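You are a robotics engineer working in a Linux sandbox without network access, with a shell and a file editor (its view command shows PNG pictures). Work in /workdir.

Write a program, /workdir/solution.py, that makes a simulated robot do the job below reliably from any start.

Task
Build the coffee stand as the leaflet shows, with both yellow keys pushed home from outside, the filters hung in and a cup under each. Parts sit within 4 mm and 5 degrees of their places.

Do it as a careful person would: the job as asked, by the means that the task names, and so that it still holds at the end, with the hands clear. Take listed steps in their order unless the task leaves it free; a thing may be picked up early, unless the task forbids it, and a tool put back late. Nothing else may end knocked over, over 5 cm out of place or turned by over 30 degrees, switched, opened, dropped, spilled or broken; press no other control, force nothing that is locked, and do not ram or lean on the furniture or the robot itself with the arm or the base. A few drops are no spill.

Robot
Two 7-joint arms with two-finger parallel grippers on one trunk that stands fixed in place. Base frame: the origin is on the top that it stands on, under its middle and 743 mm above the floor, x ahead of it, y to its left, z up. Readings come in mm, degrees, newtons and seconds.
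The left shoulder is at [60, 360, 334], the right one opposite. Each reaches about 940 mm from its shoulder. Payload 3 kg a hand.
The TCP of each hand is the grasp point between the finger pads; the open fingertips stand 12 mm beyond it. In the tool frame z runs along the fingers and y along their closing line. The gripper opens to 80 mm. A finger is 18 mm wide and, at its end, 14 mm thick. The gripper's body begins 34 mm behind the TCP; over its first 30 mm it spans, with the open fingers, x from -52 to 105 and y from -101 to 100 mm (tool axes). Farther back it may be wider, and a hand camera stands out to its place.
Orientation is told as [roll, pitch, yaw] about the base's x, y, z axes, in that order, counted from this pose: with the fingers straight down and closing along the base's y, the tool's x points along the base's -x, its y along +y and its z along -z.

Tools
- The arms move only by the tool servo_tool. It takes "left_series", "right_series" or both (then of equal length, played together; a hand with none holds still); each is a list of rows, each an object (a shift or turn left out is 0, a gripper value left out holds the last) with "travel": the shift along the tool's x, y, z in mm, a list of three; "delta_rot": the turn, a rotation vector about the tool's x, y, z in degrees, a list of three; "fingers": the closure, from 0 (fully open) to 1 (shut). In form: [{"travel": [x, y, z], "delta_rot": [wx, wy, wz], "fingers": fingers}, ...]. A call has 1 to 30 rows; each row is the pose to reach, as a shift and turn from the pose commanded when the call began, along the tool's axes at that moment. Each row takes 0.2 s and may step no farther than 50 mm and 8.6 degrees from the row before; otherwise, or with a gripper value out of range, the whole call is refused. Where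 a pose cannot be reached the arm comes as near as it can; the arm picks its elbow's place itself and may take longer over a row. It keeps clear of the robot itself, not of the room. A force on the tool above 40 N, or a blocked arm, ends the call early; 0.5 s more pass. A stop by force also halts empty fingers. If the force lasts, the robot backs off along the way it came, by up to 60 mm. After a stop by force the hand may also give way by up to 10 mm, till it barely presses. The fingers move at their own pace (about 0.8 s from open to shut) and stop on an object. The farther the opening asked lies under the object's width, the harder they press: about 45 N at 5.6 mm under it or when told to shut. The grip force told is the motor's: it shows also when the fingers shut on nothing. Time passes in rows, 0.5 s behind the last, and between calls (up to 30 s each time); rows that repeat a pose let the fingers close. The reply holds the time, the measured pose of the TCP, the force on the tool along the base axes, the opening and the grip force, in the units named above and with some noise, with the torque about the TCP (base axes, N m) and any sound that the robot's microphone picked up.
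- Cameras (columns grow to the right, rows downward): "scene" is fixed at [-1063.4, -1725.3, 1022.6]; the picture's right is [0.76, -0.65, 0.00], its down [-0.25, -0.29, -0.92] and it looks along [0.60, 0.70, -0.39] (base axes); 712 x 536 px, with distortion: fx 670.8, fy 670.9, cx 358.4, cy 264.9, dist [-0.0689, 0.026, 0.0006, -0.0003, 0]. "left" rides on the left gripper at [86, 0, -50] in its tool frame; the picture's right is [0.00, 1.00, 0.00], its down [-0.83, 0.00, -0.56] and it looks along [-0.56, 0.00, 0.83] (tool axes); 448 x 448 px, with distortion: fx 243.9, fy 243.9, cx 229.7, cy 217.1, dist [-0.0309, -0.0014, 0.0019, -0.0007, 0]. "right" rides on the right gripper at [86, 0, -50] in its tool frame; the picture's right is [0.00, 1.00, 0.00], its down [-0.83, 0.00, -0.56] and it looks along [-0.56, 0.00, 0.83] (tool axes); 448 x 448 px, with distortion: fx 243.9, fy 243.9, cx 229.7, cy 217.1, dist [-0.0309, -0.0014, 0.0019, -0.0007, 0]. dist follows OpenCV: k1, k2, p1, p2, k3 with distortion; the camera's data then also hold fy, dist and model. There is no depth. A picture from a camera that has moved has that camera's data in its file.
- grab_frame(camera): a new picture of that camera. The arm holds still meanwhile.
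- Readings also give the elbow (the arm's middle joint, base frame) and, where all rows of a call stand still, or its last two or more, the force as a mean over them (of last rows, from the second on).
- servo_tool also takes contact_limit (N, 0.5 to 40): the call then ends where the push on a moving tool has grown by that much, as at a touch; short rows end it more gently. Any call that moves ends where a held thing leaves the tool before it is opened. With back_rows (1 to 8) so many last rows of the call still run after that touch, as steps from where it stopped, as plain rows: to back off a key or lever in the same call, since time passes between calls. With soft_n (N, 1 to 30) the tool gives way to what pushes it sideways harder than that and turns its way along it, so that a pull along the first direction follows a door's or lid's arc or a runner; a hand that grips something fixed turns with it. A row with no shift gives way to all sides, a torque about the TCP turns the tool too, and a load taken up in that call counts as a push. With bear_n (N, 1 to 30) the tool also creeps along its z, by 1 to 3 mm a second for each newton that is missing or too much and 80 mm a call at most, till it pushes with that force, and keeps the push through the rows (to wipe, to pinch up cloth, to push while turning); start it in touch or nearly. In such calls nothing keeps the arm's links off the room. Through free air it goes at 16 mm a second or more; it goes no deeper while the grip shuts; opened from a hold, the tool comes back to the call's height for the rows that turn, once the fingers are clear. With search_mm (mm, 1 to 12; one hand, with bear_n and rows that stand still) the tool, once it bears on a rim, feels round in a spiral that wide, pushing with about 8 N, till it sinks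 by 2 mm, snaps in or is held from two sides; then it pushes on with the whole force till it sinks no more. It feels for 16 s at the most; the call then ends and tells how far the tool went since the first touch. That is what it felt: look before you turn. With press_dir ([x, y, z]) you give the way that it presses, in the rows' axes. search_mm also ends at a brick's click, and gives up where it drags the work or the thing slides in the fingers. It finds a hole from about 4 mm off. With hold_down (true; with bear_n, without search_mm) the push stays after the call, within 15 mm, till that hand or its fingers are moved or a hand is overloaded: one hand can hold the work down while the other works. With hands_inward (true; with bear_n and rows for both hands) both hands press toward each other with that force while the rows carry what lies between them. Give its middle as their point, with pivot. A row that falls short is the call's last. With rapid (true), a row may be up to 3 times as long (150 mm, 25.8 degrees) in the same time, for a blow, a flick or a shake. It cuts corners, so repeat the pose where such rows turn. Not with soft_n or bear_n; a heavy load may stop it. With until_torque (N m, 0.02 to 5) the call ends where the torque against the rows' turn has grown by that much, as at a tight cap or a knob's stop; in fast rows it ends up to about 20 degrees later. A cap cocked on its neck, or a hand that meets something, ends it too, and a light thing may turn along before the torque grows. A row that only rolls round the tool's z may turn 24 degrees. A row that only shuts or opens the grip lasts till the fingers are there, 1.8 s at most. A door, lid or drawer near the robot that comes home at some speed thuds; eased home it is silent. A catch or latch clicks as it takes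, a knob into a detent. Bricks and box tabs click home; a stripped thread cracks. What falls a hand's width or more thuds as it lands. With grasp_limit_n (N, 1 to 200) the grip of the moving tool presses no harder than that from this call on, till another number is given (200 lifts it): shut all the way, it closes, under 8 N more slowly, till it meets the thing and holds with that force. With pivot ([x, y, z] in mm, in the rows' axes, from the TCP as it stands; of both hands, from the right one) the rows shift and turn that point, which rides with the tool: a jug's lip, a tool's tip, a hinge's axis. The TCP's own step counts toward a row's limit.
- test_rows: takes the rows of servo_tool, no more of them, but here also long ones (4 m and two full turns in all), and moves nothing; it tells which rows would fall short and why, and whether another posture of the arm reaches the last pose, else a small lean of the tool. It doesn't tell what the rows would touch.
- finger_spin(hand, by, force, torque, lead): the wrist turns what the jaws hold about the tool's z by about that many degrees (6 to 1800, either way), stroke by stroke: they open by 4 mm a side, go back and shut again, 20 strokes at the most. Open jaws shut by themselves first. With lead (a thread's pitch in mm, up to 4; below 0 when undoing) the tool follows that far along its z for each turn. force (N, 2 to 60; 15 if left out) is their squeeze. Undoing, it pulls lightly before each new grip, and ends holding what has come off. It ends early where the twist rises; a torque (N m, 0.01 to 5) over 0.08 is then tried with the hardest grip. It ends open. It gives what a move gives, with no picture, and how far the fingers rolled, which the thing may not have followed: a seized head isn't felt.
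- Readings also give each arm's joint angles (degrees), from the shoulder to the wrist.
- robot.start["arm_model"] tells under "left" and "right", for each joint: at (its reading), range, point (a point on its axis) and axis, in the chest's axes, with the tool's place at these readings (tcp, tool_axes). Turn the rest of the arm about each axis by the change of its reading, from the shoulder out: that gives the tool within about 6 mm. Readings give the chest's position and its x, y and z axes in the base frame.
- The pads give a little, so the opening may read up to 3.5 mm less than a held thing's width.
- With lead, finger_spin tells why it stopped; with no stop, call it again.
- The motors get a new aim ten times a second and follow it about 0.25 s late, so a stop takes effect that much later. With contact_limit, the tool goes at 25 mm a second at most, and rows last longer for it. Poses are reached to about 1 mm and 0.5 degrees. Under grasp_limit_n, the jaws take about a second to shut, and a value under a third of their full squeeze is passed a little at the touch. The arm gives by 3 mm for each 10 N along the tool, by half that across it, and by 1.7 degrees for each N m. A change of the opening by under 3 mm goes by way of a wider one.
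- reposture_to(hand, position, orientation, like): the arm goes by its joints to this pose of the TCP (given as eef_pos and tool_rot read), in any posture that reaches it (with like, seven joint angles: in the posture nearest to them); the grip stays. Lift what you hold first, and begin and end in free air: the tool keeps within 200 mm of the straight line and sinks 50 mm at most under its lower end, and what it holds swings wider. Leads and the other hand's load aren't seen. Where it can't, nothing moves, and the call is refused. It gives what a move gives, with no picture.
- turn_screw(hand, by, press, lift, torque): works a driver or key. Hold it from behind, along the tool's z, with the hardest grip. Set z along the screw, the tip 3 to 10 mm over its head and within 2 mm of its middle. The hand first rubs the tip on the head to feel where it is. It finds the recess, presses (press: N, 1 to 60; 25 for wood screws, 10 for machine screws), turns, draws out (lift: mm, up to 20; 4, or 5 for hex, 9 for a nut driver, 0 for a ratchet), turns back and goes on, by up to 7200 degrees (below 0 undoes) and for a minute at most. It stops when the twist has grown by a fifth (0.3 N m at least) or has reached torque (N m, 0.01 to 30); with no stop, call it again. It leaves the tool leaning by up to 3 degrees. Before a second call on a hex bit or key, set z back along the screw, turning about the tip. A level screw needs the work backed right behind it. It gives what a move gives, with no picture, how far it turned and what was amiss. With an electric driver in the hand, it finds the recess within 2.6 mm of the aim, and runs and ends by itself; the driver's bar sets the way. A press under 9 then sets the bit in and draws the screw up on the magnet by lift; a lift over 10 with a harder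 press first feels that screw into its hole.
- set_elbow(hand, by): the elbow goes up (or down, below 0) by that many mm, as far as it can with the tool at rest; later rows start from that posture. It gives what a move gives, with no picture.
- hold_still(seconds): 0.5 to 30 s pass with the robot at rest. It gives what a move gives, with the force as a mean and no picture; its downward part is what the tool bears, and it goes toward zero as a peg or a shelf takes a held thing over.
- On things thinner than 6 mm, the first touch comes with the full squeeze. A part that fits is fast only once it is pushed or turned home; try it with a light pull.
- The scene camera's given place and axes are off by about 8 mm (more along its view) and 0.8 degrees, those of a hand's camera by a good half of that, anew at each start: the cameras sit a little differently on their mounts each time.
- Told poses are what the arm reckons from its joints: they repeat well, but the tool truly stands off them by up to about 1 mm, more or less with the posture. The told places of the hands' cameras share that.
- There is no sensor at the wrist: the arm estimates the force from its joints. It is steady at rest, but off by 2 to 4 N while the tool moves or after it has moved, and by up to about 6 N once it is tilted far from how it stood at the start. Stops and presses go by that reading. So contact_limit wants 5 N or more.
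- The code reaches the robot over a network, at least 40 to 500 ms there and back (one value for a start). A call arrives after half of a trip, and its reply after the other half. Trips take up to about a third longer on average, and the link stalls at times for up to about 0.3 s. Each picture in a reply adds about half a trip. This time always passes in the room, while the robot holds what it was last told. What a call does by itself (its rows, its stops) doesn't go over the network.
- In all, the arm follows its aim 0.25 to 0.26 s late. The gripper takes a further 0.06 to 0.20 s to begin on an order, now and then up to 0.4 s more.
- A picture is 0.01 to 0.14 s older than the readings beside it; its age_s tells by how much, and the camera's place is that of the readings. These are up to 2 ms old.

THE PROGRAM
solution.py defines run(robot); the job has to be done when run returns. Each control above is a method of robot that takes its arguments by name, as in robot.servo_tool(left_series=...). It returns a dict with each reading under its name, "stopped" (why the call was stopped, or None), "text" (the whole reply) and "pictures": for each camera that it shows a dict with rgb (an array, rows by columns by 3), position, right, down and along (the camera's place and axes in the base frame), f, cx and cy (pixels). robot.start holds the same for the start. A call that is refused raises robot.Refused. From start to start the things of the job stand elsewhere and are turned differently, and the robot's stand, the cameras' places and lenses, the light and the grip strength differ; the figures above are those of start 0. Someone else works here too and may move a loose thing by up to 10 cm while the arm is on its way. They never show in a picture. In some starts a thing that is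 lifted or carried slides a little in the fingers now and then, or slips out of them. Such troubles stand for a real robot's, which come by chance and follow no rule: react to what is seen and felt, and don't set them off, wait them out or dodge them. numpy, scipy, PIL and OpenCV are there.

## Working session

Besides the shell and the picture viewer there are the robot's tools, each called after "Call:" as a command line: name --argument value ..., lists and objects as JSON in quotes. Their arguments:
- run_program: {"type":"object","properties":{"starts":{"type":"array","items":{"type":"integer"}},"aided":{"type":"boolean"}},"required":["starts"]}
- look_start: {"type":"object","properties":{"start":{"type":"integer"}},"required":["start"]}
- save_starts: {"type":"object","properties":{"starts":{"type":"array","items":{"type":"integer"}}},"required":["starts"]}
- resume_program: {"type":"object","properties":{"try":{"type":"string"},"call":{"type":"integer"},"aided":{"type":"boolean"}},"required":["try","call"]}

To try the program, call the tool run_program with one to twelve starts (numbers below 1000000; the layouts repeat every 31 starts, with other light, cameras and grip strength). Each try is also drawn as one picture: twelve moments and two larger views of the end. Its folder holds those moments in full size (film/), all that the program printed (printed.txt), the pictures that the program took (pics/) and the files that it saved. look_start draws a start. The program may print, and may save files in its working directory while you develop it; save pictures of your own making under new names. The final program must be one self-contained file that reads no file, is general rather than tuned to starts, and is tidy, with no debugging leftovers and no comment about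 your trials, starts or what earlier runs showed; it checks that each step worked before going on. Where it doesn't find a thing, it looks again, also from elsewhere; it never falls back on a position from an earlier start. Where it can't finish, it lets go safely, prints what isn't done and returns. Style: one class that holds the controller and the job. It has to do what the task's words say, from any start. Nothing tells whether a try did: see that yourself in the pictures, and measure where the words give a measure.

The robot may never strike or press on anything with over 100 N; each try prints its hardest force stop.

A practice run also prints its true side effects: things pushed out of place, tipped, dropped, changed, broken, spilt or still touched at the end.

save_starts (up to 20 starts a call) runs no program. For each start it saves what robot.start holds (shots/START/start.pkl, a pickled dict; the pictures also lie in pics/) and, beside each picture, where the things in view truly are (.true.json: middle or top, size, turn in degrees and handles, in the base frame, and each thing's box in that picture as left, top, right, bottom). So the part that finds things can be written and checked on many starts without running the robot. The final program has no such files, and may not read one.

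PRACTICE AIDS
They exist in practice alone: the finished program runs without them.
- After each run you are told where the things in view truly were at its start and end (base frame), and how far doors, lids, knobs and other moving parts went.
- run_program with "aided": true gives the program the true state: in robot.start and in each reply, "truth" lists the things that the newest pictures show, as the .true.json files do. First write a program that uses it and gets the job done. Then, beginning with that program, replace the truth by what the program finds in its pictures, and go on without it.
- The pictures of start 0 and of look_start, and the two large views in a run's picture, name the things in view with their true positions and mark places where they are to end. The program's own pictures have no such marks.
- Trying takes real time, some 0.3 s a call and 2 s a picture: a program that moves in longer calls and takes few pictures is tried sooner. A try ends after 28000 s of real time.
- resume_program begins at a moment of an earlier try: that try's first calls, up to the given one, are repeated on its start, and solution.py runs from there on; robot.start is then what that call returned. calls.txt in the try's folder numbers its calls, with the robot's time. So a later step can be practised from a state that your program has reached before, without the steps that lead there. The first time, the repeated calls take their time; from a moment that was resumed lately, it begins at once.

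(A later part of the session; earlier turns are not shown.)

```bash
cd /workdir && cat src/80_look.py src/85_hands.py
```

```text
    # ---------------------------------------------------------------------- looking around

    def survey(self):
        """Views of the whole table, taken from above all that may stand on it."""
        known, views = self.things, []
        self.things = known + [part('clutter', np.eye(4))]
        try:
            for hand, eye, pitch, yaw in SURVEY:
                tool = pose(eye) @ turn('yz', pitch, yaw) @ DOWN @ pose(-MOUNT[:3, 3])
                postures, costs = self.postures(hand, [tool])
                with contextlib.suppress(Setback):
                    self.go(hand, postures[0, 0], 80)
                    views.append(self.look(hand))
        finally:
            self.things = known
        return views

    def inspect(self, point, distance=300):
        """Yields views of a point from sides that are open, each from another direction."""
        eyes = [pose(point) @ turn('zyz', roll, slant, around) @ DOWN @ shift(z=-distance)
                for slant, step in ((8, 120), (25, 45), (42, 45)) for around in range(0, 360, step)
                for roll in range(0, 360, 60)]
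        tools = np.array([eye @ inverse(MOUNT) for eye in eyes])
        tools = tools[(tools[:, 2, 2] < -0.7) & (self.hand_room(tools, 80, self.things) > 14)]
        options = []
        for hand in HANDS if len(tools) else ():
            postures, costs = (each[:, 0] for each in self.postures(hand, tools))
            fine = (costs < np.inf) & (self.arm_room(hand, postures, self.things, PARKED) > 15)
            for tool, posture, cost in zip(tools[fine], postures[fine], costs[fine]):
                eye = (tool @ MOUNT)[:3, 3]
                hidden = distance_to(self.things, np.linspace(point, eye, 30)[6:], 15).min() < 12
                options.append(Record(hand=hand, posture=posture, way=unit(eye - point), cost=cost + 4 * hidden))
        for _ in range(min(len(options), 9)):
            options.sort(key=lambda o: -o.cost - 0.5 * np.abs(o.posture - self.joints(o.hand)).max())
            best = options.pop()
            try:
                self.go(best.hand, best.posture, 80)
            except Setback:
                continue
            yield self.look(best.hand)
            for option in options:
                option.cost += 4 * ramp(option.way @ best.way, 0.8, 0.98)

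    def glance(self, hand, offset):
        """A view from a little to the side of where the hand is, if there is room for that."""
        here, things = self.tool(hand), self.besides(self.held[hand])
        tools = np.array([here @ pose(np.multiply(offset, side)) for side in SIDES])
        postures, reached = self.solve(hand, tools, np.tile(self.joints(hand), (2, 1)), pull=0, rounds=12)
        rooms = reached * np.minimum(self.hand_room(tools, self.opening(hand), things), self.arm_room(hand, postures, things))
        if rooms.max() < 10:
            return []
        self.slide(hand, tools[np.argmax(rooms)])
        view = self.look(hand)
        self.slide(hand, here)
        return [view]

    def confirm(self, thing, views, freedom=None, spread=8):
        """Refits a thing to the views; tells whether they show it near where it was thought to be."""
        freedom, before = LOOKS[thing.kind].freedom if freedom is None else freedom, thing.pose
        self.fit([thing], views, freedom, (2, 2, 2))
        best, thing.pose = copy.copy(thing), before
        self.refit(thing, views, freedom, spread)
        if thing.match > best.match + 0.04:
            best = copy.copy(thing)
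        for guess in self.handle_guesses(best, views) if thing.kind == 'cup' and before[2, 2] > 0.9 else ():
            if gap(guess, best.pose)[1] > 6:
                thing.pose = guess
                self.fit([thing], views, freedom, (3, 2, 2))
                best = copy.copy(thing) if merit(thing) > merit(best) + 8 else best
        self.note('confirm', thing.kind, round(float(best.match), 2), int(best.seen), np.round(gap(before, best.pose), 1))  #DEV
        shown = best.match >= LOOKS[thing.kind].least
        thing.pose, thing.match, thing.seen = best.pose if shown else before, best.match, best.seen
        return shown

    def stand_seen(self, views, kinds=('base', 'board')):
        """The stand's pose as the views show it, which evens out the arm's own error; None if it has moved."""
        frame = [t for t in self.things if t.kind in kinds and (t.seat or t.kind == 'base')]
        known, stand = [thing.pose for thing in frame], self.stand()
        self.fit(frame, views, FIRM, joined=True)
        change = frame[0].pose @ inverse(known[0])
        for thing, placed in zip(frame, known):
            thing.pose = placed
        seen = sum(thing.seen for thing in frame)
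        self.note('stand', [(t.kind[:2], round(float(t.match), 2), int(t.seen)) for t in frame], (change @ stand - stand)[:2, 3], round(gap(change, np.eye(4))[1], 1))  #DEV
        if seen > 60 and sum(thing.match * (thing.seen + 15) for thing in frame) < 0.3 * seen:
            self.all('base')[0].sure = False
            return None
        self.all('base')[0].sure &= bool(gap(change @ stand, stand)[0] < 2.5)
        return change @ stand if seen > 30 else stand

    def sits(self, thing, views):
        """Whether the views show a part in its seat; roughly will do where it is brought home by feel."""
        stand = self.stand_seen(views)
        seat = thing.pose = (self.stand() if stand is None else stand) @ thing.seat.place
        loose_key = thing.kind == 'key' and not thing.checked
        shown = self.confirm(thing, views, FREE, 12 if loose_key else 4)
        distance, angle = np.linalg.norm(self.middle(thing) - self.middle(part(thing.kind, seat))), gap(thing.pose, seat)[1]
        self.note('sits', thing.kind, shown, round(distance, 1), round(angle, 1))  #DEV
        by_feel = loose_key or thing.kind in ('upright', 'board') or not thing.seat.final
        fine = shown and distance < (16 if loose_key else 7 if by_feel else 3.5) and angle < (10 if by_feel else 4.5)
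        if fine or not shown:
            thing.pose = self.stand() @ thing.seat.place
        return fine

    def stays(self, thing, views):
        """Whether the views clearly show a thing about where it was thought to be."""
        if thing.seat:
            return self.sits(thing, views) and thing.seen > 50
        return self.confirm(thing, views, spread=14) and plain(thing) and self.credible(thing, views)

    def recognise(self, thing, views, area):
        """Whether the views show a thing where it was, or else anywhere in an area; it is put there."""
        if self.stays(thing, views):
            return True
        seat, self.things = thing.seat, self.besides(thing)
        found = [thing] if seat and plain(thing) else self.detect(thing.kind, views, 1, area, fallen=True)
        self.things.append(thing)
        for again in found:
            thing.pose, thing.match = again.pose, again.match
            if seat and np.any(np.greater(gap(thing.pose, self.stand() @ seat.place), (3.5, 4.5))):
                thing.seat = None
        return bool(found) or bool(seat and self.has_colour(thing, views))

    def seek(self, thing):
        """Finds a thing that may have moved, from more and more sides; if not, it is forgotten. Returns the views."""
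        place, before, views = self.middle(thing), thing.pose, []
        thing.sure, thing.checked, shown = True, False, False
        for distance, reach in ((300, 190), (430, 400)):
            views += itertools.islice(self.inspect(place, distance), 3)
            thing.pose = before
            if shown := self.recognise(thing, views, [(x - reach, x + reach) for x in place[:2]]):
                break
        if shown and np.linalg.norm(self.middle(thing) - place) > 150:
            views += itertools.islice(self.inspect(self.middle(thing)), 2)
            shown = self.recognise(thing, views, [(x - 120, x + 120) for x in self.middle(thing)[:2]])
        self.note('seek', thing.kind, shown, self.middle(thing), thing.pose[2, :3], round(float(thing.match), 2), bool(thing.seat))  #DEV
        if not shown:
            self.things = self.besides(thing)
        elif thing.kind == 'base':
            thing.pose = thing.pose @ turn('z', 180 * (gap(thing.pose, before)[1] > 90))
            self.sited &= gap(thing.pose, before)[0] < 25
            for inside in (t for t in self.things if t.seat):
                inside.pose = self.stand() @ inside.seat.place
        return views

    def make_sure(self):
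        """Looks for all the things that may have moved."""
        views = []
        for thing in sorted(self.found(), key=lambda t: (t.kind != 'base', bool(t.seat), t.match)):
            if not thing.sure:
                thing.sure = True
                if thing.kind == 'base' or not (views and self.stays(thing, views)):
                    views = self.seek(thing)

    def take_stock(self):
        """Looks over the whole table for the things that aren't known yet, and then into its nooks."""
        views = self.survey()
        if not self.table_tint:
            self.calibrate(views)
        for fallen, kind in itertools.product((False, True), LOOKS):
            self.things += self.detect(kind, views, self.missing(kind), fallen=fallen) if self.missing(kind) else []
        nooks = self.chart_table(views)
        self.note('stock', [(t.kind, self.middle(t).round(), round(float(t.match), 2)) for t in self.found()], nooks)  #DEV
        for kind in filter(self.missing, LOOKS):
            hints = self.spots(LOOKS[kind].colour, views, TABLE) if kind in ('key', 'filter') else []
            hints = [hint for hint in hints if distance_to(self.all(kind), hint[None], 20)[0] > 15]
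            for place in hints[:2] + nooks:
                if self.missing(kind):
                    self.note('look around', kind, place)  #DEV
                    near = list(itertools.islice(self.inspect(place), 3))
                    self.things += self.detect(kind, near, self.missing(kind), [(x - 190, x + 190) for x in place[:2]], True)

    # ------------------------------------------------------------- taking and setting down

    def reach_in(self, hand, tool, opening, width, beyond=0):
        """Comes in to a pose by feel and shuts the fingers there; backs off if they don't find that width."""
        try:
            self.glide(hand, tool @ shift(z=-40), 80)
            if self.feel(hand, tool @ shift(z=beyond)) > 3 + beyond:
                raise Setback('the hand met something on its way in')
            self.set_fingers(hand, 0)
            if abs(self.opening(hand) + 1 - width) > max(3, width / 14):
                raise Setback('the fingers did not find what they were to hold')
        except Setback:
            self.back_off(hand, opening, tool)
            raise

    def back_off(self, hand, opening, tool):
        """Opens the fingers, and draws the hand back from a pose."""
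        self.set_fingers(hand, opening)
        if gap(self.tool(hand), tool)[0] < 20:
            self.slide(hand, self.tool(hand) @ shift(z=-25), 40)
        self.slide(hand, tool @ shift(z=-HOVER))

    def take(self, move):
        """Looks at a thing from close by and closes the fingers on it; tells whether it still lay as planned."""
        hand, thing, chosen = move.hand, move.thing, move.grasp
        self.go(hand, move.taking(), chosen.opening)
        planned, views = thing.pose, [self.look(hand)]
        if thing.kind == 'filter':
            views += self.glance(hand, (0, 45, 0))
        thing.sure = self.confirm(thing, views)
        tool = thing.pose @ chosen.pose
        if not thing.sure or np.any(np.greater(gap(planned @ chosen.pose, tool), (7, 7))):
            return False
        thing.sure = False
        self.reach_in(hand, tool, chosen.opening, chosen.width, 3 if thing.kind == 'base' else 0)
        for other in self.all('filter'):
            other.sure &= other is not thing and distance_to([thing], points_of(other), 3).min() > 2.5 or bool(other.seat)
        thing.in_hand, thing.seat, thing.checked = inverse(chosen.pose), None, False
        self.held[hand], self.grip[hand] = thing, self.opening(hand)
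        return True

    def lift(self, move):
        hand, start = move.hand, self.tool(move.hand)
        try:
            self.feel(hand, moved(start, move.way[0]), 25)
        finally:
            self.slide(hand, moved(start, move.way[-1]), 80)

    def check_hold(self, hand):
        """Sees how the held thing sits in the fingers; returns the view."""
        thing, view = self.held[hand], self.look(hand)
        freedom, tool = GRIPPED if thing.kind == 'filter' else HELD, self.tool(hand)
        expected = thing.pose  #DEV
        self.confirm(thing, [view], SLID if thing.kind == 'key' else freedom)
        if thing.match < LOOKS[thing.kind].least + 0.1 and thing.seen > 30:
            best = copy.copy(thing)
            for swing in range(-60, 61, 12):
                thing.pose = tool @ turn('y', swing) @ thing.in_hand
                self.refit(thing, [view], freedom, 14)
                best = copy.copy(thing) if thing.match > max(best.match + 0.05, LOOKS[thing.kind].least + 0.1) else best
            thing.pose = best.pose
            self.note('!! in-hand search', round(float(best.match), 2), np.round(gap(best.pose, expected), 1))  #DEV
        thing.in_hand = inverse(tool) @ thing.pose
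        return view

    def bring(self, hand, placed):
        """The tool's pose that puts the held thing at a pose."""
        return placed @ inverse(self.held[hand].in_hand)

    def release(self, hand, opening):
        self.held[hand] = None
        self.back_off(hand, opening, self.tool(hand))

    def press(self, hand, direction, force, **options):
        """Pushes along a direction with a force for a moment."""
        along = (direction @ self.tool(hand)[:3, :3]).tolist()
        self.act('servo_tool', **{hand + '_series': [{}] * 5}, bear_n=force, press_dir=along, **options)

    def aim(self, move):
        """Looks at the held thing and at the stand; returns the pose that the thing is to reach."""
        view = self.check_hold(move.hand)
        if np.any(np.greater(gap(inverse(move.thing.in_hand), move.grasp.pose), (14, 14))):
            raise Setback(f'the {move.thing.kind} has slid in the fingers')
        if move.goal.place is None:
            return move.goal.pose
        stand = self.stand_seen([view], STEPS[:4] if move.thing.kind == 'key' else ('base', 'board'))
        if stand is None:
            raise Setback('the stand is not where it was')
        return stand @ move.goal.place

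    def short_of(self, hand, placed, direction):
        """How far the held thing still has to go along a direction."""
        return (self.middle(part(self.held[hand].kind, placed)) - self.middle(self.held[hand])) @ direction

    def plug(self, hand, placed):
        """Feels a tenon into its mortise, or the board onto its tenons, and pushes it home."""
        entry = TENON if self.held[hand].kind == 'upright' else 38
        for attempt, offset in enumerate(((0, 0), (2.2, 0), (-2.2, 0), (0, 2.2), (0, -2.2), (4.4, 0), (-4.4, 0), (0, 0))):
            aimed = moved(placed, self.stand()[:3, :2] @ offset)
            if attempt:
                self.slide(hand, self.bring(hand, moved(aimed, (self.short_of(hand, placed, -UP) + 5) * UP)), 15)
            self.feel(hand, self.bring(hand, moved(aimed, -3 * UP)), 10)
            self.note('plug short', offset, self.short_of(hand, placed, -UP))  #DEV
            if self.short_of(hand, placed, -UP) < entry - 6:
                break
        else:
            self.press(hand, -UP, 15, search_mm=8)
        self.press(hand, -UP, 20)
        if self.short_of(hand, placed, -UP) > 3.5:
            self.press(hand, -UP, 25, search_mm=3)
        self.note('plug short after press', self.short_of(hand, placed, -UP), (self.held[hand].pose - placed)[:3, 3])  #DEV
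        if self.short_of(hand, placed, -UP) > 3.5:
            raise Setback(f'the {self.held[hand].kind} does not go home')

    def thread(self, hand, placed, out):
        """Feels for the board with a key's shank, and slides the key along it into the tenon.

        A key that sticks on its way is let go for a moment, so that it can settle.
        """
        self.feel(hand, self.bring(hand, moved(placed, out - 5 * UP)), 6)
        level = self.held[hand].pose[2, 3] - placed[2, 3] + 0.5
        self.slide(hand, self.bring(hand, moved(placed, out + level * UP)))
        home = self.bring(hand, moved(placed, level * UP))
        short = self.feel(hand, home, 9)
        self.note('key level', level, 'short', short)  #DEV
        if 6 < short < 20:
            self.set_fingers(hand, 21)
            self.set_fingers(hand, 0)
            short = self.feel(hand, home, 9)
            self.note('key short again', short)  #DEV
        if short > 12:
            raise Setback('the key does not go in')

    def lay(self, hand, placed):
        """Lowers the held thing till it rests."""
        short = self.feel(hand, self.bring(hand, moved(placed, -5 * UP)), 6) - 5
        self.note('down short', short)  #DEV
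        if short > 8:
            raise Setback(f'something is in the way of the {self.held[hand].kind}')

    def set_down(self, move):
        """Brings the held thing to its goal, lets go, and sees how it stands."""
        hand, thing, goal = move.hand, move.thing, move.goal
        self.go(hand, move.setting)
        above, near = goal.way
        placed, start = self.aim(move), self.tool(hand)
        try:
            self.glide(hand, self.bring(hand, moved(placed, above)), 60)
            self.glide(hand, self.bring(hand, moved(placed, near)), 60)
            if goal.place is not None:
                placed = self.aim(move)
                self.glide(hand, self.bring(hand, moved(placed, near)), 60)
            if goal.place is None or thing.kind in ('cup', 'filter'):
                self.lay(hand, placed)
            elif thing.kind == 'key':
                self.thread(hand, placed, near * [1, 1, 0])
            else:
                self.plug(hand, placed)
        except Setback:
            if self.held[hand] and self.short_of(hand, moved(placed, near), unit(near)) > 2:
                self.slide(hand, moved(self.tool(hand), self.short_of(hand, moved(placed, near), unit(near)) * unit(near)), 30)
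            self.slide(hand, start, 60)
            raise
        self.release(hand, move.grasp.opening)
        views = [self.look(hand)]
        if goal.place is None:
            thing.pose, thing.shifts = goal.after, thing.shifts + 1
            thing.sure = self.confirm(thing, views) and plain(thing)
        else:
            thing.seat, thing.pose = goal, placed
            thing.sure = self.sits(thing, views)
        self.note('set', thing.kind, thing.sure, np.round(gap(thing.pose, placed), 1))  #DEV

    def change_plan(self, move, goals):
        """A new move for the thing in the hand, as it is held now: to one of the goals, or else to a rest."""
        held = Record(**{**vars(move.grasp), 'pose': inverse(move.thing.in_hand)})
        pickup = Record(thing=move.thing, hand=move.hand, grasp=held, blockers=[], cost=0, taking=lambda: True)
        for count in (45, 400):
            if again := next(self.moves([pickup], goals, self.besides(move.thing)), None) or self.detour(
                    move.thing, [pickup], self.rests(move.thing, count=count)):
                return again
        return None

    def put_away(self, hand):
        """Lowers the held thing, just as it is held, over the clearest spot near by, and lets go."""
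        thing, tool = self.held[hand], self.tool(hand)
        load, others = points_of(thing), self.besides(thing)
        offsets = lattice(*[np.arange(-200, 201, 40)] * 2, [-load[:, 2].min()])
        tools = np.array([moved(tool, offset) for offset in offsets])
        rooms = self.room(self.spread([pose(o) for o in offsets], load), others, 60, -99) + self.hand_room(tools, 80, others, -99)
        on_top = np.linalg.norm(self.middle(thing)[:2] + offsets[:, None, :2] - self.top, axis=2).min(1) < 20
        reached = self.solve(hand, tools, np.tile(self.joints(hand), (len(tools), 1)), pull=0, rounds=20)[1]
        best = np.argmax(rooms + 100 * on_top + 50 * reached - np.linalg.norm(offsets[:, :2], axis=1) / 20)
        self.feel(hand, moved(tool, offsets[best] * [1, 1, 0]), 10)
        self.feel(hand, moved(self.tool(hand), (offsets[best, 2] - 20) * UP), 8)
        self.release(hand, 80)
        thing.sure = False

    def deliver(self, move):
        """Sets the held thing down; where that fails, it tries again, and then looks for a rest."""
        hand, goal = move.hand, move.goal
        for attempt in range(5):
            try:
                return self.set_down(move)
            except Setback as setback:
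                if not self.held[hand]:
                    raise
                self.note('SETBACK holding', setback)  #DEV
            again = attempt < 2 and self.all('base')[0].sure and (goal.final or goal.place is not None)
            self.failures += [(hand, move.thing.kind, move.grasp.pose)] * (attempt == 2)
            if not (move := self.change_plan(move, [goal] if again else [])):
                break
        self.put_away(hand)
        raise Setback('a thing could not be set down where it should be')

    def shift_base(self, move):
        """Carries the base just over the table to its site."""
        hand, base, start, site = move.hand, move.thing, move.thing.pose, self.site
        self.sited = False
        try:
            self.slide(hand, moved(self.tool(hand), 9 * UP), 15)
            for share in np.linspace(0, 1, int(gap(start, site)[0] / 120) + 2)[1:]:
                if self.slide(hand, self.bring(hand, moved(blend(start, site, share), 9 * UP)), 22):
                    raise Setback('the base was stopped on its way')
            self.feel(hand, self.bring(hand, moved(site, -2 * UP)), 12)
            self.sited = True
        finally:
            self.release(hand, move.grasp.opening)
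            base.pose, self.site = pose(base.pose[:3, 3] * [1, 1, 0]) @ turn('z', heading(base.pose)), None

    def pinch(self, move):
        """Squeezes a key's head against its tenon; the fingers' opening tells that it is home."""
        hand, key, chosen = move.hand, move.thing, move.grasp
        self.go(hand, move.taking(), chosen.opening)
        stand = self.stand_seen([self.look(hand)], STEPS[:4])
        if stand is None:
            raise Setback('the stand is not where it was')
        tool, key.sure = stand @ key.seat.place @ chosen.pose, False
        self.reach_in(hand, tool, chosen.opening, chosen.width)
        key.sure = key.checked = self.opening(hand) < chosen.width + 1.2
        self.back_off(hand, chosen.opening, tool)
        if not key.checked:
            raise Setback('the key does not go home')

    def perform(self, move):
        thing = move.thing
        self.note('MOVE', thing.kind, move.hand, *(('to', move.goal.side, move.goal.final, move.goal.pose[:3, 3]) if move.goal else ['pinch']), 'cost', round(move.cost, 1), 'w', move.grasp.width)  #DEV
        try:
            if move.goal is None:
                self.pinch(move)
            elif not self.take(move):
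                self.note('replan')  #DEV
            elif thing.kind == 'base':
                self.shift_base(move)
            else:
                if thing.kind == 'rack' and self.rack_home is None:
                    self.rack_home = thing.pose
                self.lift(move)
                self.deliver(move)
        except Setback:
            self.failures.append((move.hand, thing.kind, move.grasp.pose))
            raise
```

```bash
cd /workdir && cat src/60_plan.py src/70_move.py
```

```text
    # ------------------------------------------------------------------- planning a move

    def hand_room(self, tools, opening, things, floor=0):
        """The room that the hand has at each pose; a coarse look first spares most of the work."""
        balls = hand_balls(opening)
        rooms = self.room(self.spread(tools, balls[::9]), things, 36, floor)
        close = np.flatnonzero((rooms > 0) & (rooms < 35))
        if len(close):
            rooms[close] = self.room(self.spread(np.array(tools)[close], balls), things, 15, floor)
        return np.minimum(rooms, 15)

    def stroke_room(self, tools, ways, opening, things, floor=0, shares=(0, 0.15, 0.35, 0.65, 1)):
        """The hand's least room on the straight ways that lead to the poses from the given offsets."""
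        tools, rooms = np.array(tools), np.full(len(tools), 15.0)
        for share in shares:
            alive = np.flatnonzero(rooms > 0)
            if len(alive):
                poses = tools[alive]
                poses[:, :3, 3] += share * np.broadcast_to(ways, (len(tools), 3))[alive]
                rooms[alive] = np.minimum(rooms[alive], self.hand_room(poses, opening, things, floor))
        return rooms

    @staticmethod
    def sweep_room(points, way, things):
        """The least gap between the things and points that are moved along a way of offsets."""
        steps = resample([(0, 0, 0), *way], 8)[0]
        return distance_to(things, (points + steps[:, None]).reshape(-1, 3), 12).min()

    def way_out(self, thing, others, movable):
        """The way on which a thing comes free, and the things that would be lifted with it."""
        points, up = points_of(thing), np.array([0, 0, HOVER])
        if thing.kind == 'key' and thing.pose[2, 3] > SHOULDER_Z:
            return [-36 * thing.pose[:3, 0], -36 * thing.pose[:3, 0] + up / 2], []
        if thing.kind != 'filter':
            return [up / 9, up], [t for t in movable if self.sweep_room(points, [up], [t]) < (3 if t.kind == 'filter' else -1)]
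        asides = [up / 9] + [carry(turn('z', yaw), step) for step in ((20, 0, 25), (45, 0, 4)) for yaw in range(0, 360, 30)]
        ways = [[aside, aside * [1, 1, 0] + 1.2 * up] for aside in asides]
        rooms = [min(self.sweep_room(points[::2], way, others), 1.5) - 0.03 * np.hypot(*way[0][:2]) for way in ways]
        return ways[np.argmax(rooms)], []

    def open_grasps(self, thing, grasps, others, movable, way):
        """The grasps that the hand can come in to, each with a cost and the things that are in its way."""
        found = []
        near = [t for t in others if distance_to([t], points_of(thing)[::5], 260).min() < 260]
        for opening, group in itertools.groupby(sorted(grasps, key=lambda g: g.opening), lambda g: g.opening):
            group = list(group)
            tools = np.array([thing.pose @ g.pose for g in group])
            costs = np.where(self.stroke_room(tools, -HOVER * tools[:, :3, 2], opening, [thing]) > 0.4, 0, np.inf)
            blockers = [[] for _ in group]
            for other in near:
                alive = np.flatnonzero(costs < np.inf)
                if not len(alive):
                    break
                rooms = self.stroke_room(tools[alive], -HOVER * tools[alive, :3, 2], opening, [other], -99)
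                for offset in way:
                    shares = np.linspace(0, 1, int(np.linalg.norm(offset) / 30) + 2)[1:]
                    rooms = np.minimum(rooms, self.stroke_room(tools[alive], offset, opening, [other], -99, shares))
                blocked = rooms < (4 if other.kind == 'filter' else 1)
                costs[alive] += np.where(blocked, toll(other) if other in movable else np.inf, 1.5 * ramp(rooms, 12, 1))
                for i in alive[blocked]:
                    blockers[i].append(other)
            found += [Record(grasp=g, cost=g.cost + c, blockers=b) for g, c, b in zip(group, costs, blockers) if c < np.inf]
        return sorted(found, key=lambda option: option.cost)

    def stroke(self, hand, postures, costs, tools, things):
        """The first posture from which the arm follows a row of tool poses with ease, at its first pose."""
        low, high = self.arms[hand].limits
        for angles in postures[costs < np.inf]:
            found, reached = self.solve(hand, np.array(tools), np.tile(angles, (len(tools), 1)), pull=0, rounds=12)
            if (reached.all() and np.abs(found - angles).max() < 0.9 and np.minimum(found - low, high - found).min() > 0.1
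                    and self.arm_room(hand, found, things, PARKED).min() > 6):
                return found[0]
        return None

    def pickups(self, thing, grasps, others, movable, way, effort=FAIR):
        """The ways in which either arm can come to a thing and take it along a way, the best first."""
        grasps = [g for g in grasps if (thing.pose @ g.pose)[2, 2] < (-0.55 if effort < THOROUGH else 0)]
        options = self.open_grasps(thing, grasps, others, movable, way)
        spare = self.chance.permutation(np.arange(15, len(options)))[:effort]
        options = options[:15] + [options[i] for i in spare]
        found = []
        for hand in HANDS if options else ():
            tools = [thing.pose @ option.grasp.pose for option in options]
            for option, tool, postures, costs in zip(options, tools, *self.postures(hand, tools)):
                if costs[0] < np.inf:
                    stay = [t for t in others if t not in option.blockers]
                    row = [tool @ shift(z=-HOVER), tool, *(moved(tool, w) for w in way)]
                    found.append(Record(thing=thing, hand=hand, grasp=option.grasp, blockers=option.blockers, way=way,
                                        cost=option.cost + costs[0] + self.doubt(hand, thing, option.grasp),
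                                        taking=functools.cache(functools.partial(self.stroke, hand, postures, costs, row, stay))))
        return sorted(found, key=lambda pickup: pickup.cost)

    def doubt(self, hand, thing, chosen):
        """A cost for ways that are like those that went wrong before."""
        return sum(0.4 + 1.5 * (gap(chosen.pose, frame)[1] < 20)
                   for other, kind, frame in self.failures if (other, kind) == (hand, thing.kind))

    def liftings(self, thing, others, movable=(), effort=FAIR):
        """The pickups that bring a thing clear of all around it."""
        way, burdens = self.way_out(thing, others, movable)
        found = self.pickups(thing, GRASPS[thing.kind](thing.pose[2, :3]), [t for t in others if t not in burdens],
                             movable, way, effort)
        for pickup in found:
            pickup.blockers = burdens + pickup.blockers
            pickup.cost += sum(map(toll, burdens))
        return found

    def moves(self, pickups, goals, others):
        """Yields the ways to set a thing down at one of the goals after one of the pickups, the best first."""
        pairs = [(pickup.cost + goal.cost + 0.5 * (1 + tool[2, 2]), pickup, goal, tool)
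                 for goal in goals for pickup in pickups
                 if (tool := goal.pose @ pickup.grasp.pose)[2, 2] < 0.3 and (pickup.grasp.seats or goal.place is None)]
        pairs = (pair for pair in sorted(pairs, key=lambda pair: pair[0]) if pair[1].taking() is not None
                 and self.hand_room([pair[3]], pair[1].grasp.opening, others)[0] > 0.5)
        for _ in range(12):
            batch, options = list(itertools.islice(pairs, 50)), []
            for hand in HANDS:
                own = [pair for pair in batch if pair[1].hand == hand]
                options += zip(own, *self.postures(hand, [pair[3] for pair in own])) if own else []
            for (cost, pickup, goal, tool), postures, costs in sorted(options, key=lambda o: o[0][0] + o[2][0]):
                ways = [*goal.way, -HOVER * tool[:3, 2]]
                if costs[0] == np.inf or self.stroke_room([tool] * len(ways), ways, pickup.grasp.opening, others).min() < 0.5:
                    continue
                setting = self.stroke(pickup.hand, postures, costs, [moved(tool, w) for w in ways] + [tool], others)
                if setting is not None:
                    yield Record(**{**vars(pickup), 'cost': cost + costs[0]}, goal=goal, setting=setting)

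    def all(self, kind):
        return [thing for thing in self.things if thing.kind == kind]

    def stand(self):
        """The base's pose, turned so that its y axis points to the front, where the handles go."""
        base = self.all('base')[0].pose if self.site is None else self.site
        return base if base[:3, 1] @ self.front > 0 else base @ turn('z', 180)

    def seats(self, kind, side, turns=None):
        """Where a thing of a kind may sit in the stand, on one side of its middle."""
        up, out = np.array([0, 0, 1.0]), side * self.stand()[:3, 0]
        if kind == 'upright':
            places = [shift(side * MORTISE_X, 0, BASE_TOP - TENON) @ turn('yz', -90, yaw) for yaw in (0, 180)]
            way = [70 * up, (TENON + 12) * up]
        elif kind == 'board':
            places, way = [shift(z=SHOULDER_Z) @ turn('z', yaw) for yaw in (0, 180)], [85 * up, 50 * up]
        elif kind == 'key':
            places = [turn('z', 90 - 90 * side) @ shift(MORTISE_X + 7, 0, BOARD_TOP) @ turn('z', 180)]
            way = [42 * out + 50 * up, 42 * out + 3 * up]
        else:
            places = [shift(side * SEAT_X, 0, SEAT_Z if kind == 'cup' else BOARD_TOP) @ turn('z', 90 + yaw)
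                      for yaw in turns or [0]]
            way = [70 * up, 15 * up] if kind == 'cup' else [125 * up, 60 * up]
        return [spot(self.stand() @ place, way, place=place, side=side, final=not turns) for place in places]

    def free_seats(self, thing, turns=None):
        """The seats that no other thing of its kind fills; those next to one that is still loose cost more."""
        fellows = [other for other in self.all(thing.kind) if other is not thing]
        taken = [other.seat.side for other in fellows if other.seat]
        seats = [seat for side in sides_of(thing.kind) if side not in taken for seat in self.seats(thing.kind, side, turns)]
        for seat in seats if thing.kind == 'upright' else ():
            seat.cost += 2 * ramp(distance_to(list(filter(self.loose, fellows)), seat.pose[None, :3, 3], 300)[0], 300, 100)
        return seats

    def homes(self):
        """The goals for the rack when it goes back: its own place, or very near it."""
        home = self.all('rack')[0].pose if self.rack_home is None else self.rack_home
        others = [t for t in self.things if t.kind != 'rack' and not self.loose(t)]
        offsets = [(0, 0, 0)] + [carry(turn('z', way), (far, 0, 0)) for far in (16, 34) for way in range(0, 360, 60)]
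        homes = [spot(moved(home, offset) @ turn('z', yaw), LOWERING, np.linalg.norm(offset) / 10 + abs(yaw) / 8, final=True)
                 for offset in offsets for yaw in (0, -14, 14)]
        return [goal for goal in homes if distance_to(others, points_of(part('rack', goal.pose)), 5).min() > 3]

    def built(self, kinds):
        """The stand's parts of these kinds, as they will sit."""
        return [part(kind, self.stand() if kind == 'base' else self.seats(kind, side)[0].pose)
                for kind in kinds for side in sides_of(kind)]

    @staticmethod
    def loose(thing):
        return thing.kind in ASIDE and thing.seat is None

    def chart_table(self, views):
        """Notes which points lie well within the table's top; returns nooks where a thing may lie unnoticed."""
        xs, ys = (np.arange(low - 100, high + 100, 20) for low, high in TABLE)
        points = lattice(xs, ys, [0])
        bare, seen = np.zeros(len(points)), np.zeros(len(points))
        for view in views:
            shown = self.in_sight(view, points, self.things)
            bare[shown] += self.sample(self.colour(view, 'plain'), self.project(view, points[shown]))
            seen += shown
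        nearest, robot = distance_to(self.found(), points, 300), distance_to(self.all('trunk'), points, 90)
        top = (((bare > 0.7 * seen) | (nearest < 60) | (robot < 90)) & (nearest < 300)).reshape(len(xs), -1).astype(np.uint8)
        if not len(self.top):
            self.top = points[cv2.erode(top, np.ones((7, 7)), borderValue=0).ravel() > 0, :2]
        within = cv2.erode(cv2.morphologyEx(top, cv2.MORPH_CLOSE, np.ones((7, 7))), np.ones((5, 5)), borderValue=0)
        doubt = np.exp(-bare / 2) * (nearest > 4) * (robot > 10) * (points[:, 0] > 40)
        doubt, nooks = cv2.GaussianBlur(within * doubt.reshape(top.shape), (0, 0), 1.5).ravel(), []
        for _ in range(4):
            nooks.append(points[np.argmax(doubt)] + 20 * UP)
            doubt[np.linalg.norm(points - nooks[-1], axis=1) < 180] = 0
        return nooks

    def rests(self, thing, clear_of=(), count=45):
        """Places on the table, as goals, where a thing is in nobody's way and easy to take up again."""
        kind, others = thing.kind, self.besides(thing)
        reserved = self.built(STEPS[:1]) + ([part('rack', self.rack_home)] if self.rack_home is not None and kind != 'rack' else [])
        if self.site is not None:
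            reserved.append(part('base', blend(self.all('base')[0].pose, self.site, 0.5)))
        places = self.top[self.chance.integers(len(self.top), size=2500)] + self.chance.uniform(-8, 8, (2500, 2))
        lyings = self.chance.choice(ways_to_lay(thing), len(places))
        yaws = self.chance.uniform(0, 360, len(places))
        if kind in ('rack', 'board'):       # as a rule, a small shift makes room enough
            places[::3] = self.chance.normal(self.middle(thing)[:2], 120, places[::3].shape)
            yaws[::3] = self.chance.normal(heading(thing.pose), 20, yaws[::3].shape)
        frames = np.array([shift(*place) @ turn('z', yaw) for place, yaw in zip(places, yaws)])
        points = np.concatenate([self.spread([frame @ lying.after], load_points(kind)[::len(load_points(kind)) // 40])
                                 for frame, lying in zip(frames, lyings)])[..., :3]
        cells = np.round((points[..., :2] - self.top[0]) / 20) @ [1000, 1]
        gaps, spare, apart = (distance_to(things, points.reshape(-1, 3), 190).reshape(len(frames), -1).min(1)
                              for things in (others, reserved, clear_of))
        fits = (np.isin(cells, np.round((self.top - self.top[0]) / 20) @ [1000, 1]).all(1)
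                & (gaps > (45 if kind == 'filter' else 22)) & (spare > 45) & (apart > min(105 + 40 * thing.shifts, 185)))
        reach = np.linalg.norm(places[:, None] - [arm.points[0, :2] for arm in self.arms.values()], axis=2)
        costs = (ramp(gaps, 110, 20) + ramp(spare, 130, 45) + np.array([lying.cost for lying in lyings])
                 + np.linalg.norm(places - self.middle(thing)[:2], axis=1) / (200 if kind == 'rack' else 700))
        merit = costs + 2 * ramp(reach.min(1), 330, 200) + ramp(reach.max(1), 700, 900) * (kind != 'rack')
        best = [i for i in np.argsort(merit + self.chance.uniform(0, 0.7, len(costs))) if fits[i]][:count]
        return [spot(frames[i] @ lyings[i].pose, LOWERING, costs[i], after=frames[i] @ lyings[i].after) for i in best]

    def later_world(self, thing):
        """The other things as they will be when a thing's turn has come."""
        earlier = STEPS[:(*STEPS, 'rack').index(thing.kind)]
        return [t for t in self.besides(thing) if t.kind not in earlier] + self.built(earlier)

    def onward(self, thing, rest):
        """What it will cost to bring a thing from a rest to its place, when its turn has come."""
        others = self.later_world(thing)
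        pickups = self.liftings(part(thing.kind, rest.after), others, effort=BRIEF)
        seats = self.homes() if thing.kind == 'rack' else [s for s in self.free_seats(thing) if rest.side in (None, s.side)]
        move = next(self.moves(pickups, seats, others), None)
        if move is None and thing.kind == 'filter' and rest.place is None:
            move = next(self.moves(pickups, self.free_seats(thing, ASKEW), others), None)
            return move.cost + DETOUR if move else np.inf
        return move.cost if move else np.inf

    def detour(self, thing, pickups, rests):
        """The best move to one of the rests, counting the way on from there."""
        best, tried = None, []
        for move in self.moves(pickups, rests, self.besides(thing)):
            if move.goal not in tried:
                tried.append(move.goal)
                onward = self.onward(thing, move.goal)
                move.cost += DETOUR + min(onward, 15)
                best = move if best is None or move.cost < best.cost else best
                if len(tried) > 14 or (len(tried) > 2 and best.cost < move.cost - min(onward, 15) + 7):
                    break
        return best

    def best_move(self, thing, pickups, goals, keep):
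        """The cheapest move to one of the goals, straight or by way of a rest; with no goals, to a rest."""
        move = next(self.moves(pickups, goals, self.besides(thing)), None)
        if move is None and goals and thing.kind == 'filter' and thing.seat is None:
            move = self.detour(thing, pickups, self.free_seats(thing, ASKEW))
        if move is None or (move.cost > pickups[0].cost + 6 and thing.kind != 'filter'):
            roundabout = self.detour(thing, pickups, self.rests(thing, keep))
            move = min(filter(None, (move, roundabout)), key=lambda m: m.cost, default=None)
        return move

    def next_move(self, thing, goals=(), keep=()):
        """The next move toward bringing a thing to one of the goals, or else out of the way of `keep`."""
        others = self.besides(thing)
        movable = [t for t in others if self.loose(t) and t not in keep]
        for effort in (FAIR, THOROUGH):
            pickups = self.liftings(thing, others, movable, effort)
            while move := pickups and self.best_move(thing, pickups, goals, keep):
                if not move.blockers:
                    return move
                blocker = min(move.blockers, key=lambda t: t.kind != 'filter')
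                if first := self.next_move(blocker, (), [*keep, thing]):
                    return Record(**{**vars(first), 'cost': move.cost})
                movable.remove(blocker)
                pickups = [pickup for pickup in pickups if blocker not in pickup.blockers]
        return None

    def choose_site(self):
        """A pose for the base at which both its ends are in easy reach; None if it may stay."""
        base = self.all('base')[0]
        fixed = [t for t in self.besides(base) if not self.loose(t)]
        shoulders = np.array([arm.points[0, :2] for arm in self.arms.values()])
        square = np.clip(-heading(base.pose) % 180 - 90, -24, 24)
        options = []
        for x, y, spin in lattice(np.arange(-120, 260, 12), np.arange(-180, 260, 12), (0, square / 2, square)):
            site = moved(base.pose, (x, y, 0)) @ turn('z', spin)
            reach = np.linalg.norm(carry(site, [(s * 186, 0, 0) for s in SIDES])[:, None, :2] - shoulders, axis=2)
            cramp = 12 * ramp(reach.min(), 305, 250) + 6 * ramp(reach.max(), 780, 900) + abs(square - spin) / 20
            options.append((cramp + np.hypot(x, y) / 150 + bool(x or y or spin), site))
        best, least = None, np.inf
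        for cost, site in sorted(options, key=lambda option: option[0])[:400]:
            if cost < least:
                cost += 12 * ramp(distance_to(fixed, carry(site, BASE_RIM), 200).min(), 125, 45)
                cost += sum(ASIDE.get(t.kind, np.inf) for t in self.swept(site)) / 2
                best, least = (site, cost) if cost < least else (best, least)
        return best if best is not None and max(gap(best, base.pose)) > 1 else None

    def swept(self, site):
        """The things that the base would hit on its way to a site."""
        base = self.all('base')[0]
        shares = np.linspace(0, 1, int(max(gap(base.pose, site)) / 10) + 2)
        points = np.vstack([carry(blend(base.pose, site, share), BASE_RIM) for share in shares])
        return [t for t in self.besides(base)
                if distance_to([t], points, 12).min() < min(distance_to([t], points[:len(BASE_RIM)], 12).min() - 1, 8)]

    def hemmed_in(self, thing):
        """Whether the parts that come before a thing will make it hard to take from where it lies."""
        later = self.later_world(thing)
        stand = [t for t in later if t not in self.things]
        if distance_to(stand, points_of(thing), 150).min() > 140:
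            return False
        costs = [next((p.cost for p in self.liftings(thing, things, [t for t in self.things if self.loose(t)], BRIEF)
                       if p.grasp.seats and p.taking() is not None), np.inf)
                 for things in (later, [t for t in later if t not in stand])]
        return costs[0] >= costs[1] + 2

    # ------------------------------------------------------------------- moving the arms

    def act(self, control, **arguments):
        """Calls a control and notes the readings; tells why the call was stopped, or None."""
        self.state = getattr(self.robot, control)(**arguments)
        stopped = self.state['stopped'] or ('it leant on something' if 'leant on' in self.state['text'] else None)
        if stopped and 'left the tool' in stopped:
            self.state = self.robot.hold_still(seconds=1)
            self.ncall += 1  #DEV
        for hand, thing in self.held.items():
            if thing:
                thing.pose = self.tool(hand) @ thing.in_hand
                if self.opening(hand) < self.grip[hand] / 2:
                    self.lose(hand)
        return stopped

    def lose(self, hand):
        """Notes that the held thing has fallen, and that it may have hit others."""
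        thing, self.held[hand] = self.held[hand], None
        thing.pose = moved(thing.pose, -max(points_of(thing)[:, 2].min(), 0) * UP)
        for other in self.found():
            other.sure &= bool(distance_to([other], points_of(thing)[::4], 60).min() > 50 or other.kind == 'leaflet')
        thing.match = 0.0
        self.set_fingers(hand, self.grip[hand])
        raise Setback(f'the {thing.kind} slipped out of the fingers')

    def opening(self, hand):
        return self.state[hand + '_opening']

    def force(self, hand):
        return np.array(self.state[hand + '_contact_force'])

    def slide(self, hand, target, speed=120, **options):
        """Moves the tool straight to a pose; tells why it was stopped on the way, or None."""
        start = self.tool(hand)
        distance, angle = gap(start, target)
        count = int(min(max(5 * distance / speed, angle / 5), 29)) + 1
        steps = [inverse(start) @ blend(start, target, (i + 1) / count) for i in range(count)]
        rows = [dict(travel=step[:3, 3].tolist(),
                     delta_rot=Rotation.from_matrix(step[:3, :3]).as_rotvec(degrees=True).tolist()) for step in steps]
        return self.act('servo_tool', **{hand + '_series': rows}, **options)

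    def feel(self, hand, target, limit=7):
        """Moves the tool slowly toward a pose till it touches something; tells how far short it stays."""
        self.slide(hand, target, 25, contact_limit=limit)
        return gap(self.tool(hand), target)[0]

    def glide(self, hand, target, speed=120):
        """Moves the tool straight to a pose through free air, and makes sure that it gets there."""
        stopped = self.slide(hand, target, speed)
        if stopped or np.any(np.greater(gap(self.tool(hand), target), (5, 3))):
            raise Setback(f'the {hand} arm fell short of its aim')

    def set_fingers(self, hand, opening, **options):
        if abs(opening - self.opening(hand)) > 1:
            self.act('servo_tool', **{hand + '_series': [dict(fingers=1 - opening / 80)]}, **options)

    def swing(self, hand, goal):
        """Turns the joints evenly to a posture, in pieces that keep close to that way; tells whether it got there."""
        start = self.joints(hand)
        for angles in np.linspace(start, goal, int(np.abs(goal - start).max() / 1.0) + 2)[1:]:
            tool = self.forward(hand, angles)[0][0]
            angles_told = Rotation.from_matrix((tool @ DOWN)[:3, :3]).as_euler('xyz', degrees=True)
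            try:
                stopped = self.act('reposture_to', hand=hand, position=tool[:3, 3].tolist(),
                                   orientation=angles_told.tolist(), like=np.degrees(angles).tolist())
            except self.robot.Refused:
                return False
            if stopped and 'left the tool' not in stopped:
                self.rise(hand)
                return False
        return gap(self.tool(hand), tool)[0] < 15

    def rise(self, hand):
        """Draws the tool back or up a little, whichever leaves it more room."""
        tools = [self.tool(hand) @ shift(z=-40), moved(self.tool(hand), 40 * UP)]
        self.feel(hand, tools[np.argmax(self.hand_room(tools, self.opening(hand), self.besides(self.held[hand])))], 15)

    def travel(self, hand, goal):
        """Brings an arm to a posture through free air; where it is stopped, it tries by another way."""
        if np.abs(self.joints(hand) - goal).max() < (0.1 if goal is PARKED else 0.02):
            return
        for attempt in range(4):
            way = next(filter(None, (self.route(hand, self.joints(hand), goal, self.opening(hand), margin, attempt > 0)
                                     for margin in (25, 14, 7))), None)
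            if way and all(self.swing(hand, angles) for angles in way):
                return
            self.note('!! no way' if way is None else '!! stopped', hand, np.degrees(self.joints(hand)), np.degrees(goal))  #DEV
            if way is None and attempt:
                break
            if way is None:
                self.rise(hand)
        raise Setback(f'no free way for the {hand} arm')

    def go(self, hand, goal, opening=None):
        """Brings an arm to a posture, after the other one has got out of its way."""
        self.travel(HANDS[hand == 'left'], PARKED)
        if opening:
            self.set_fingers(hand, opening)
        self.travel(hand, goal)

    def look(self, hand):
        return self.make_view(hand, self.robot.grab_frame(camera=hand)['pictures'][hand])
```

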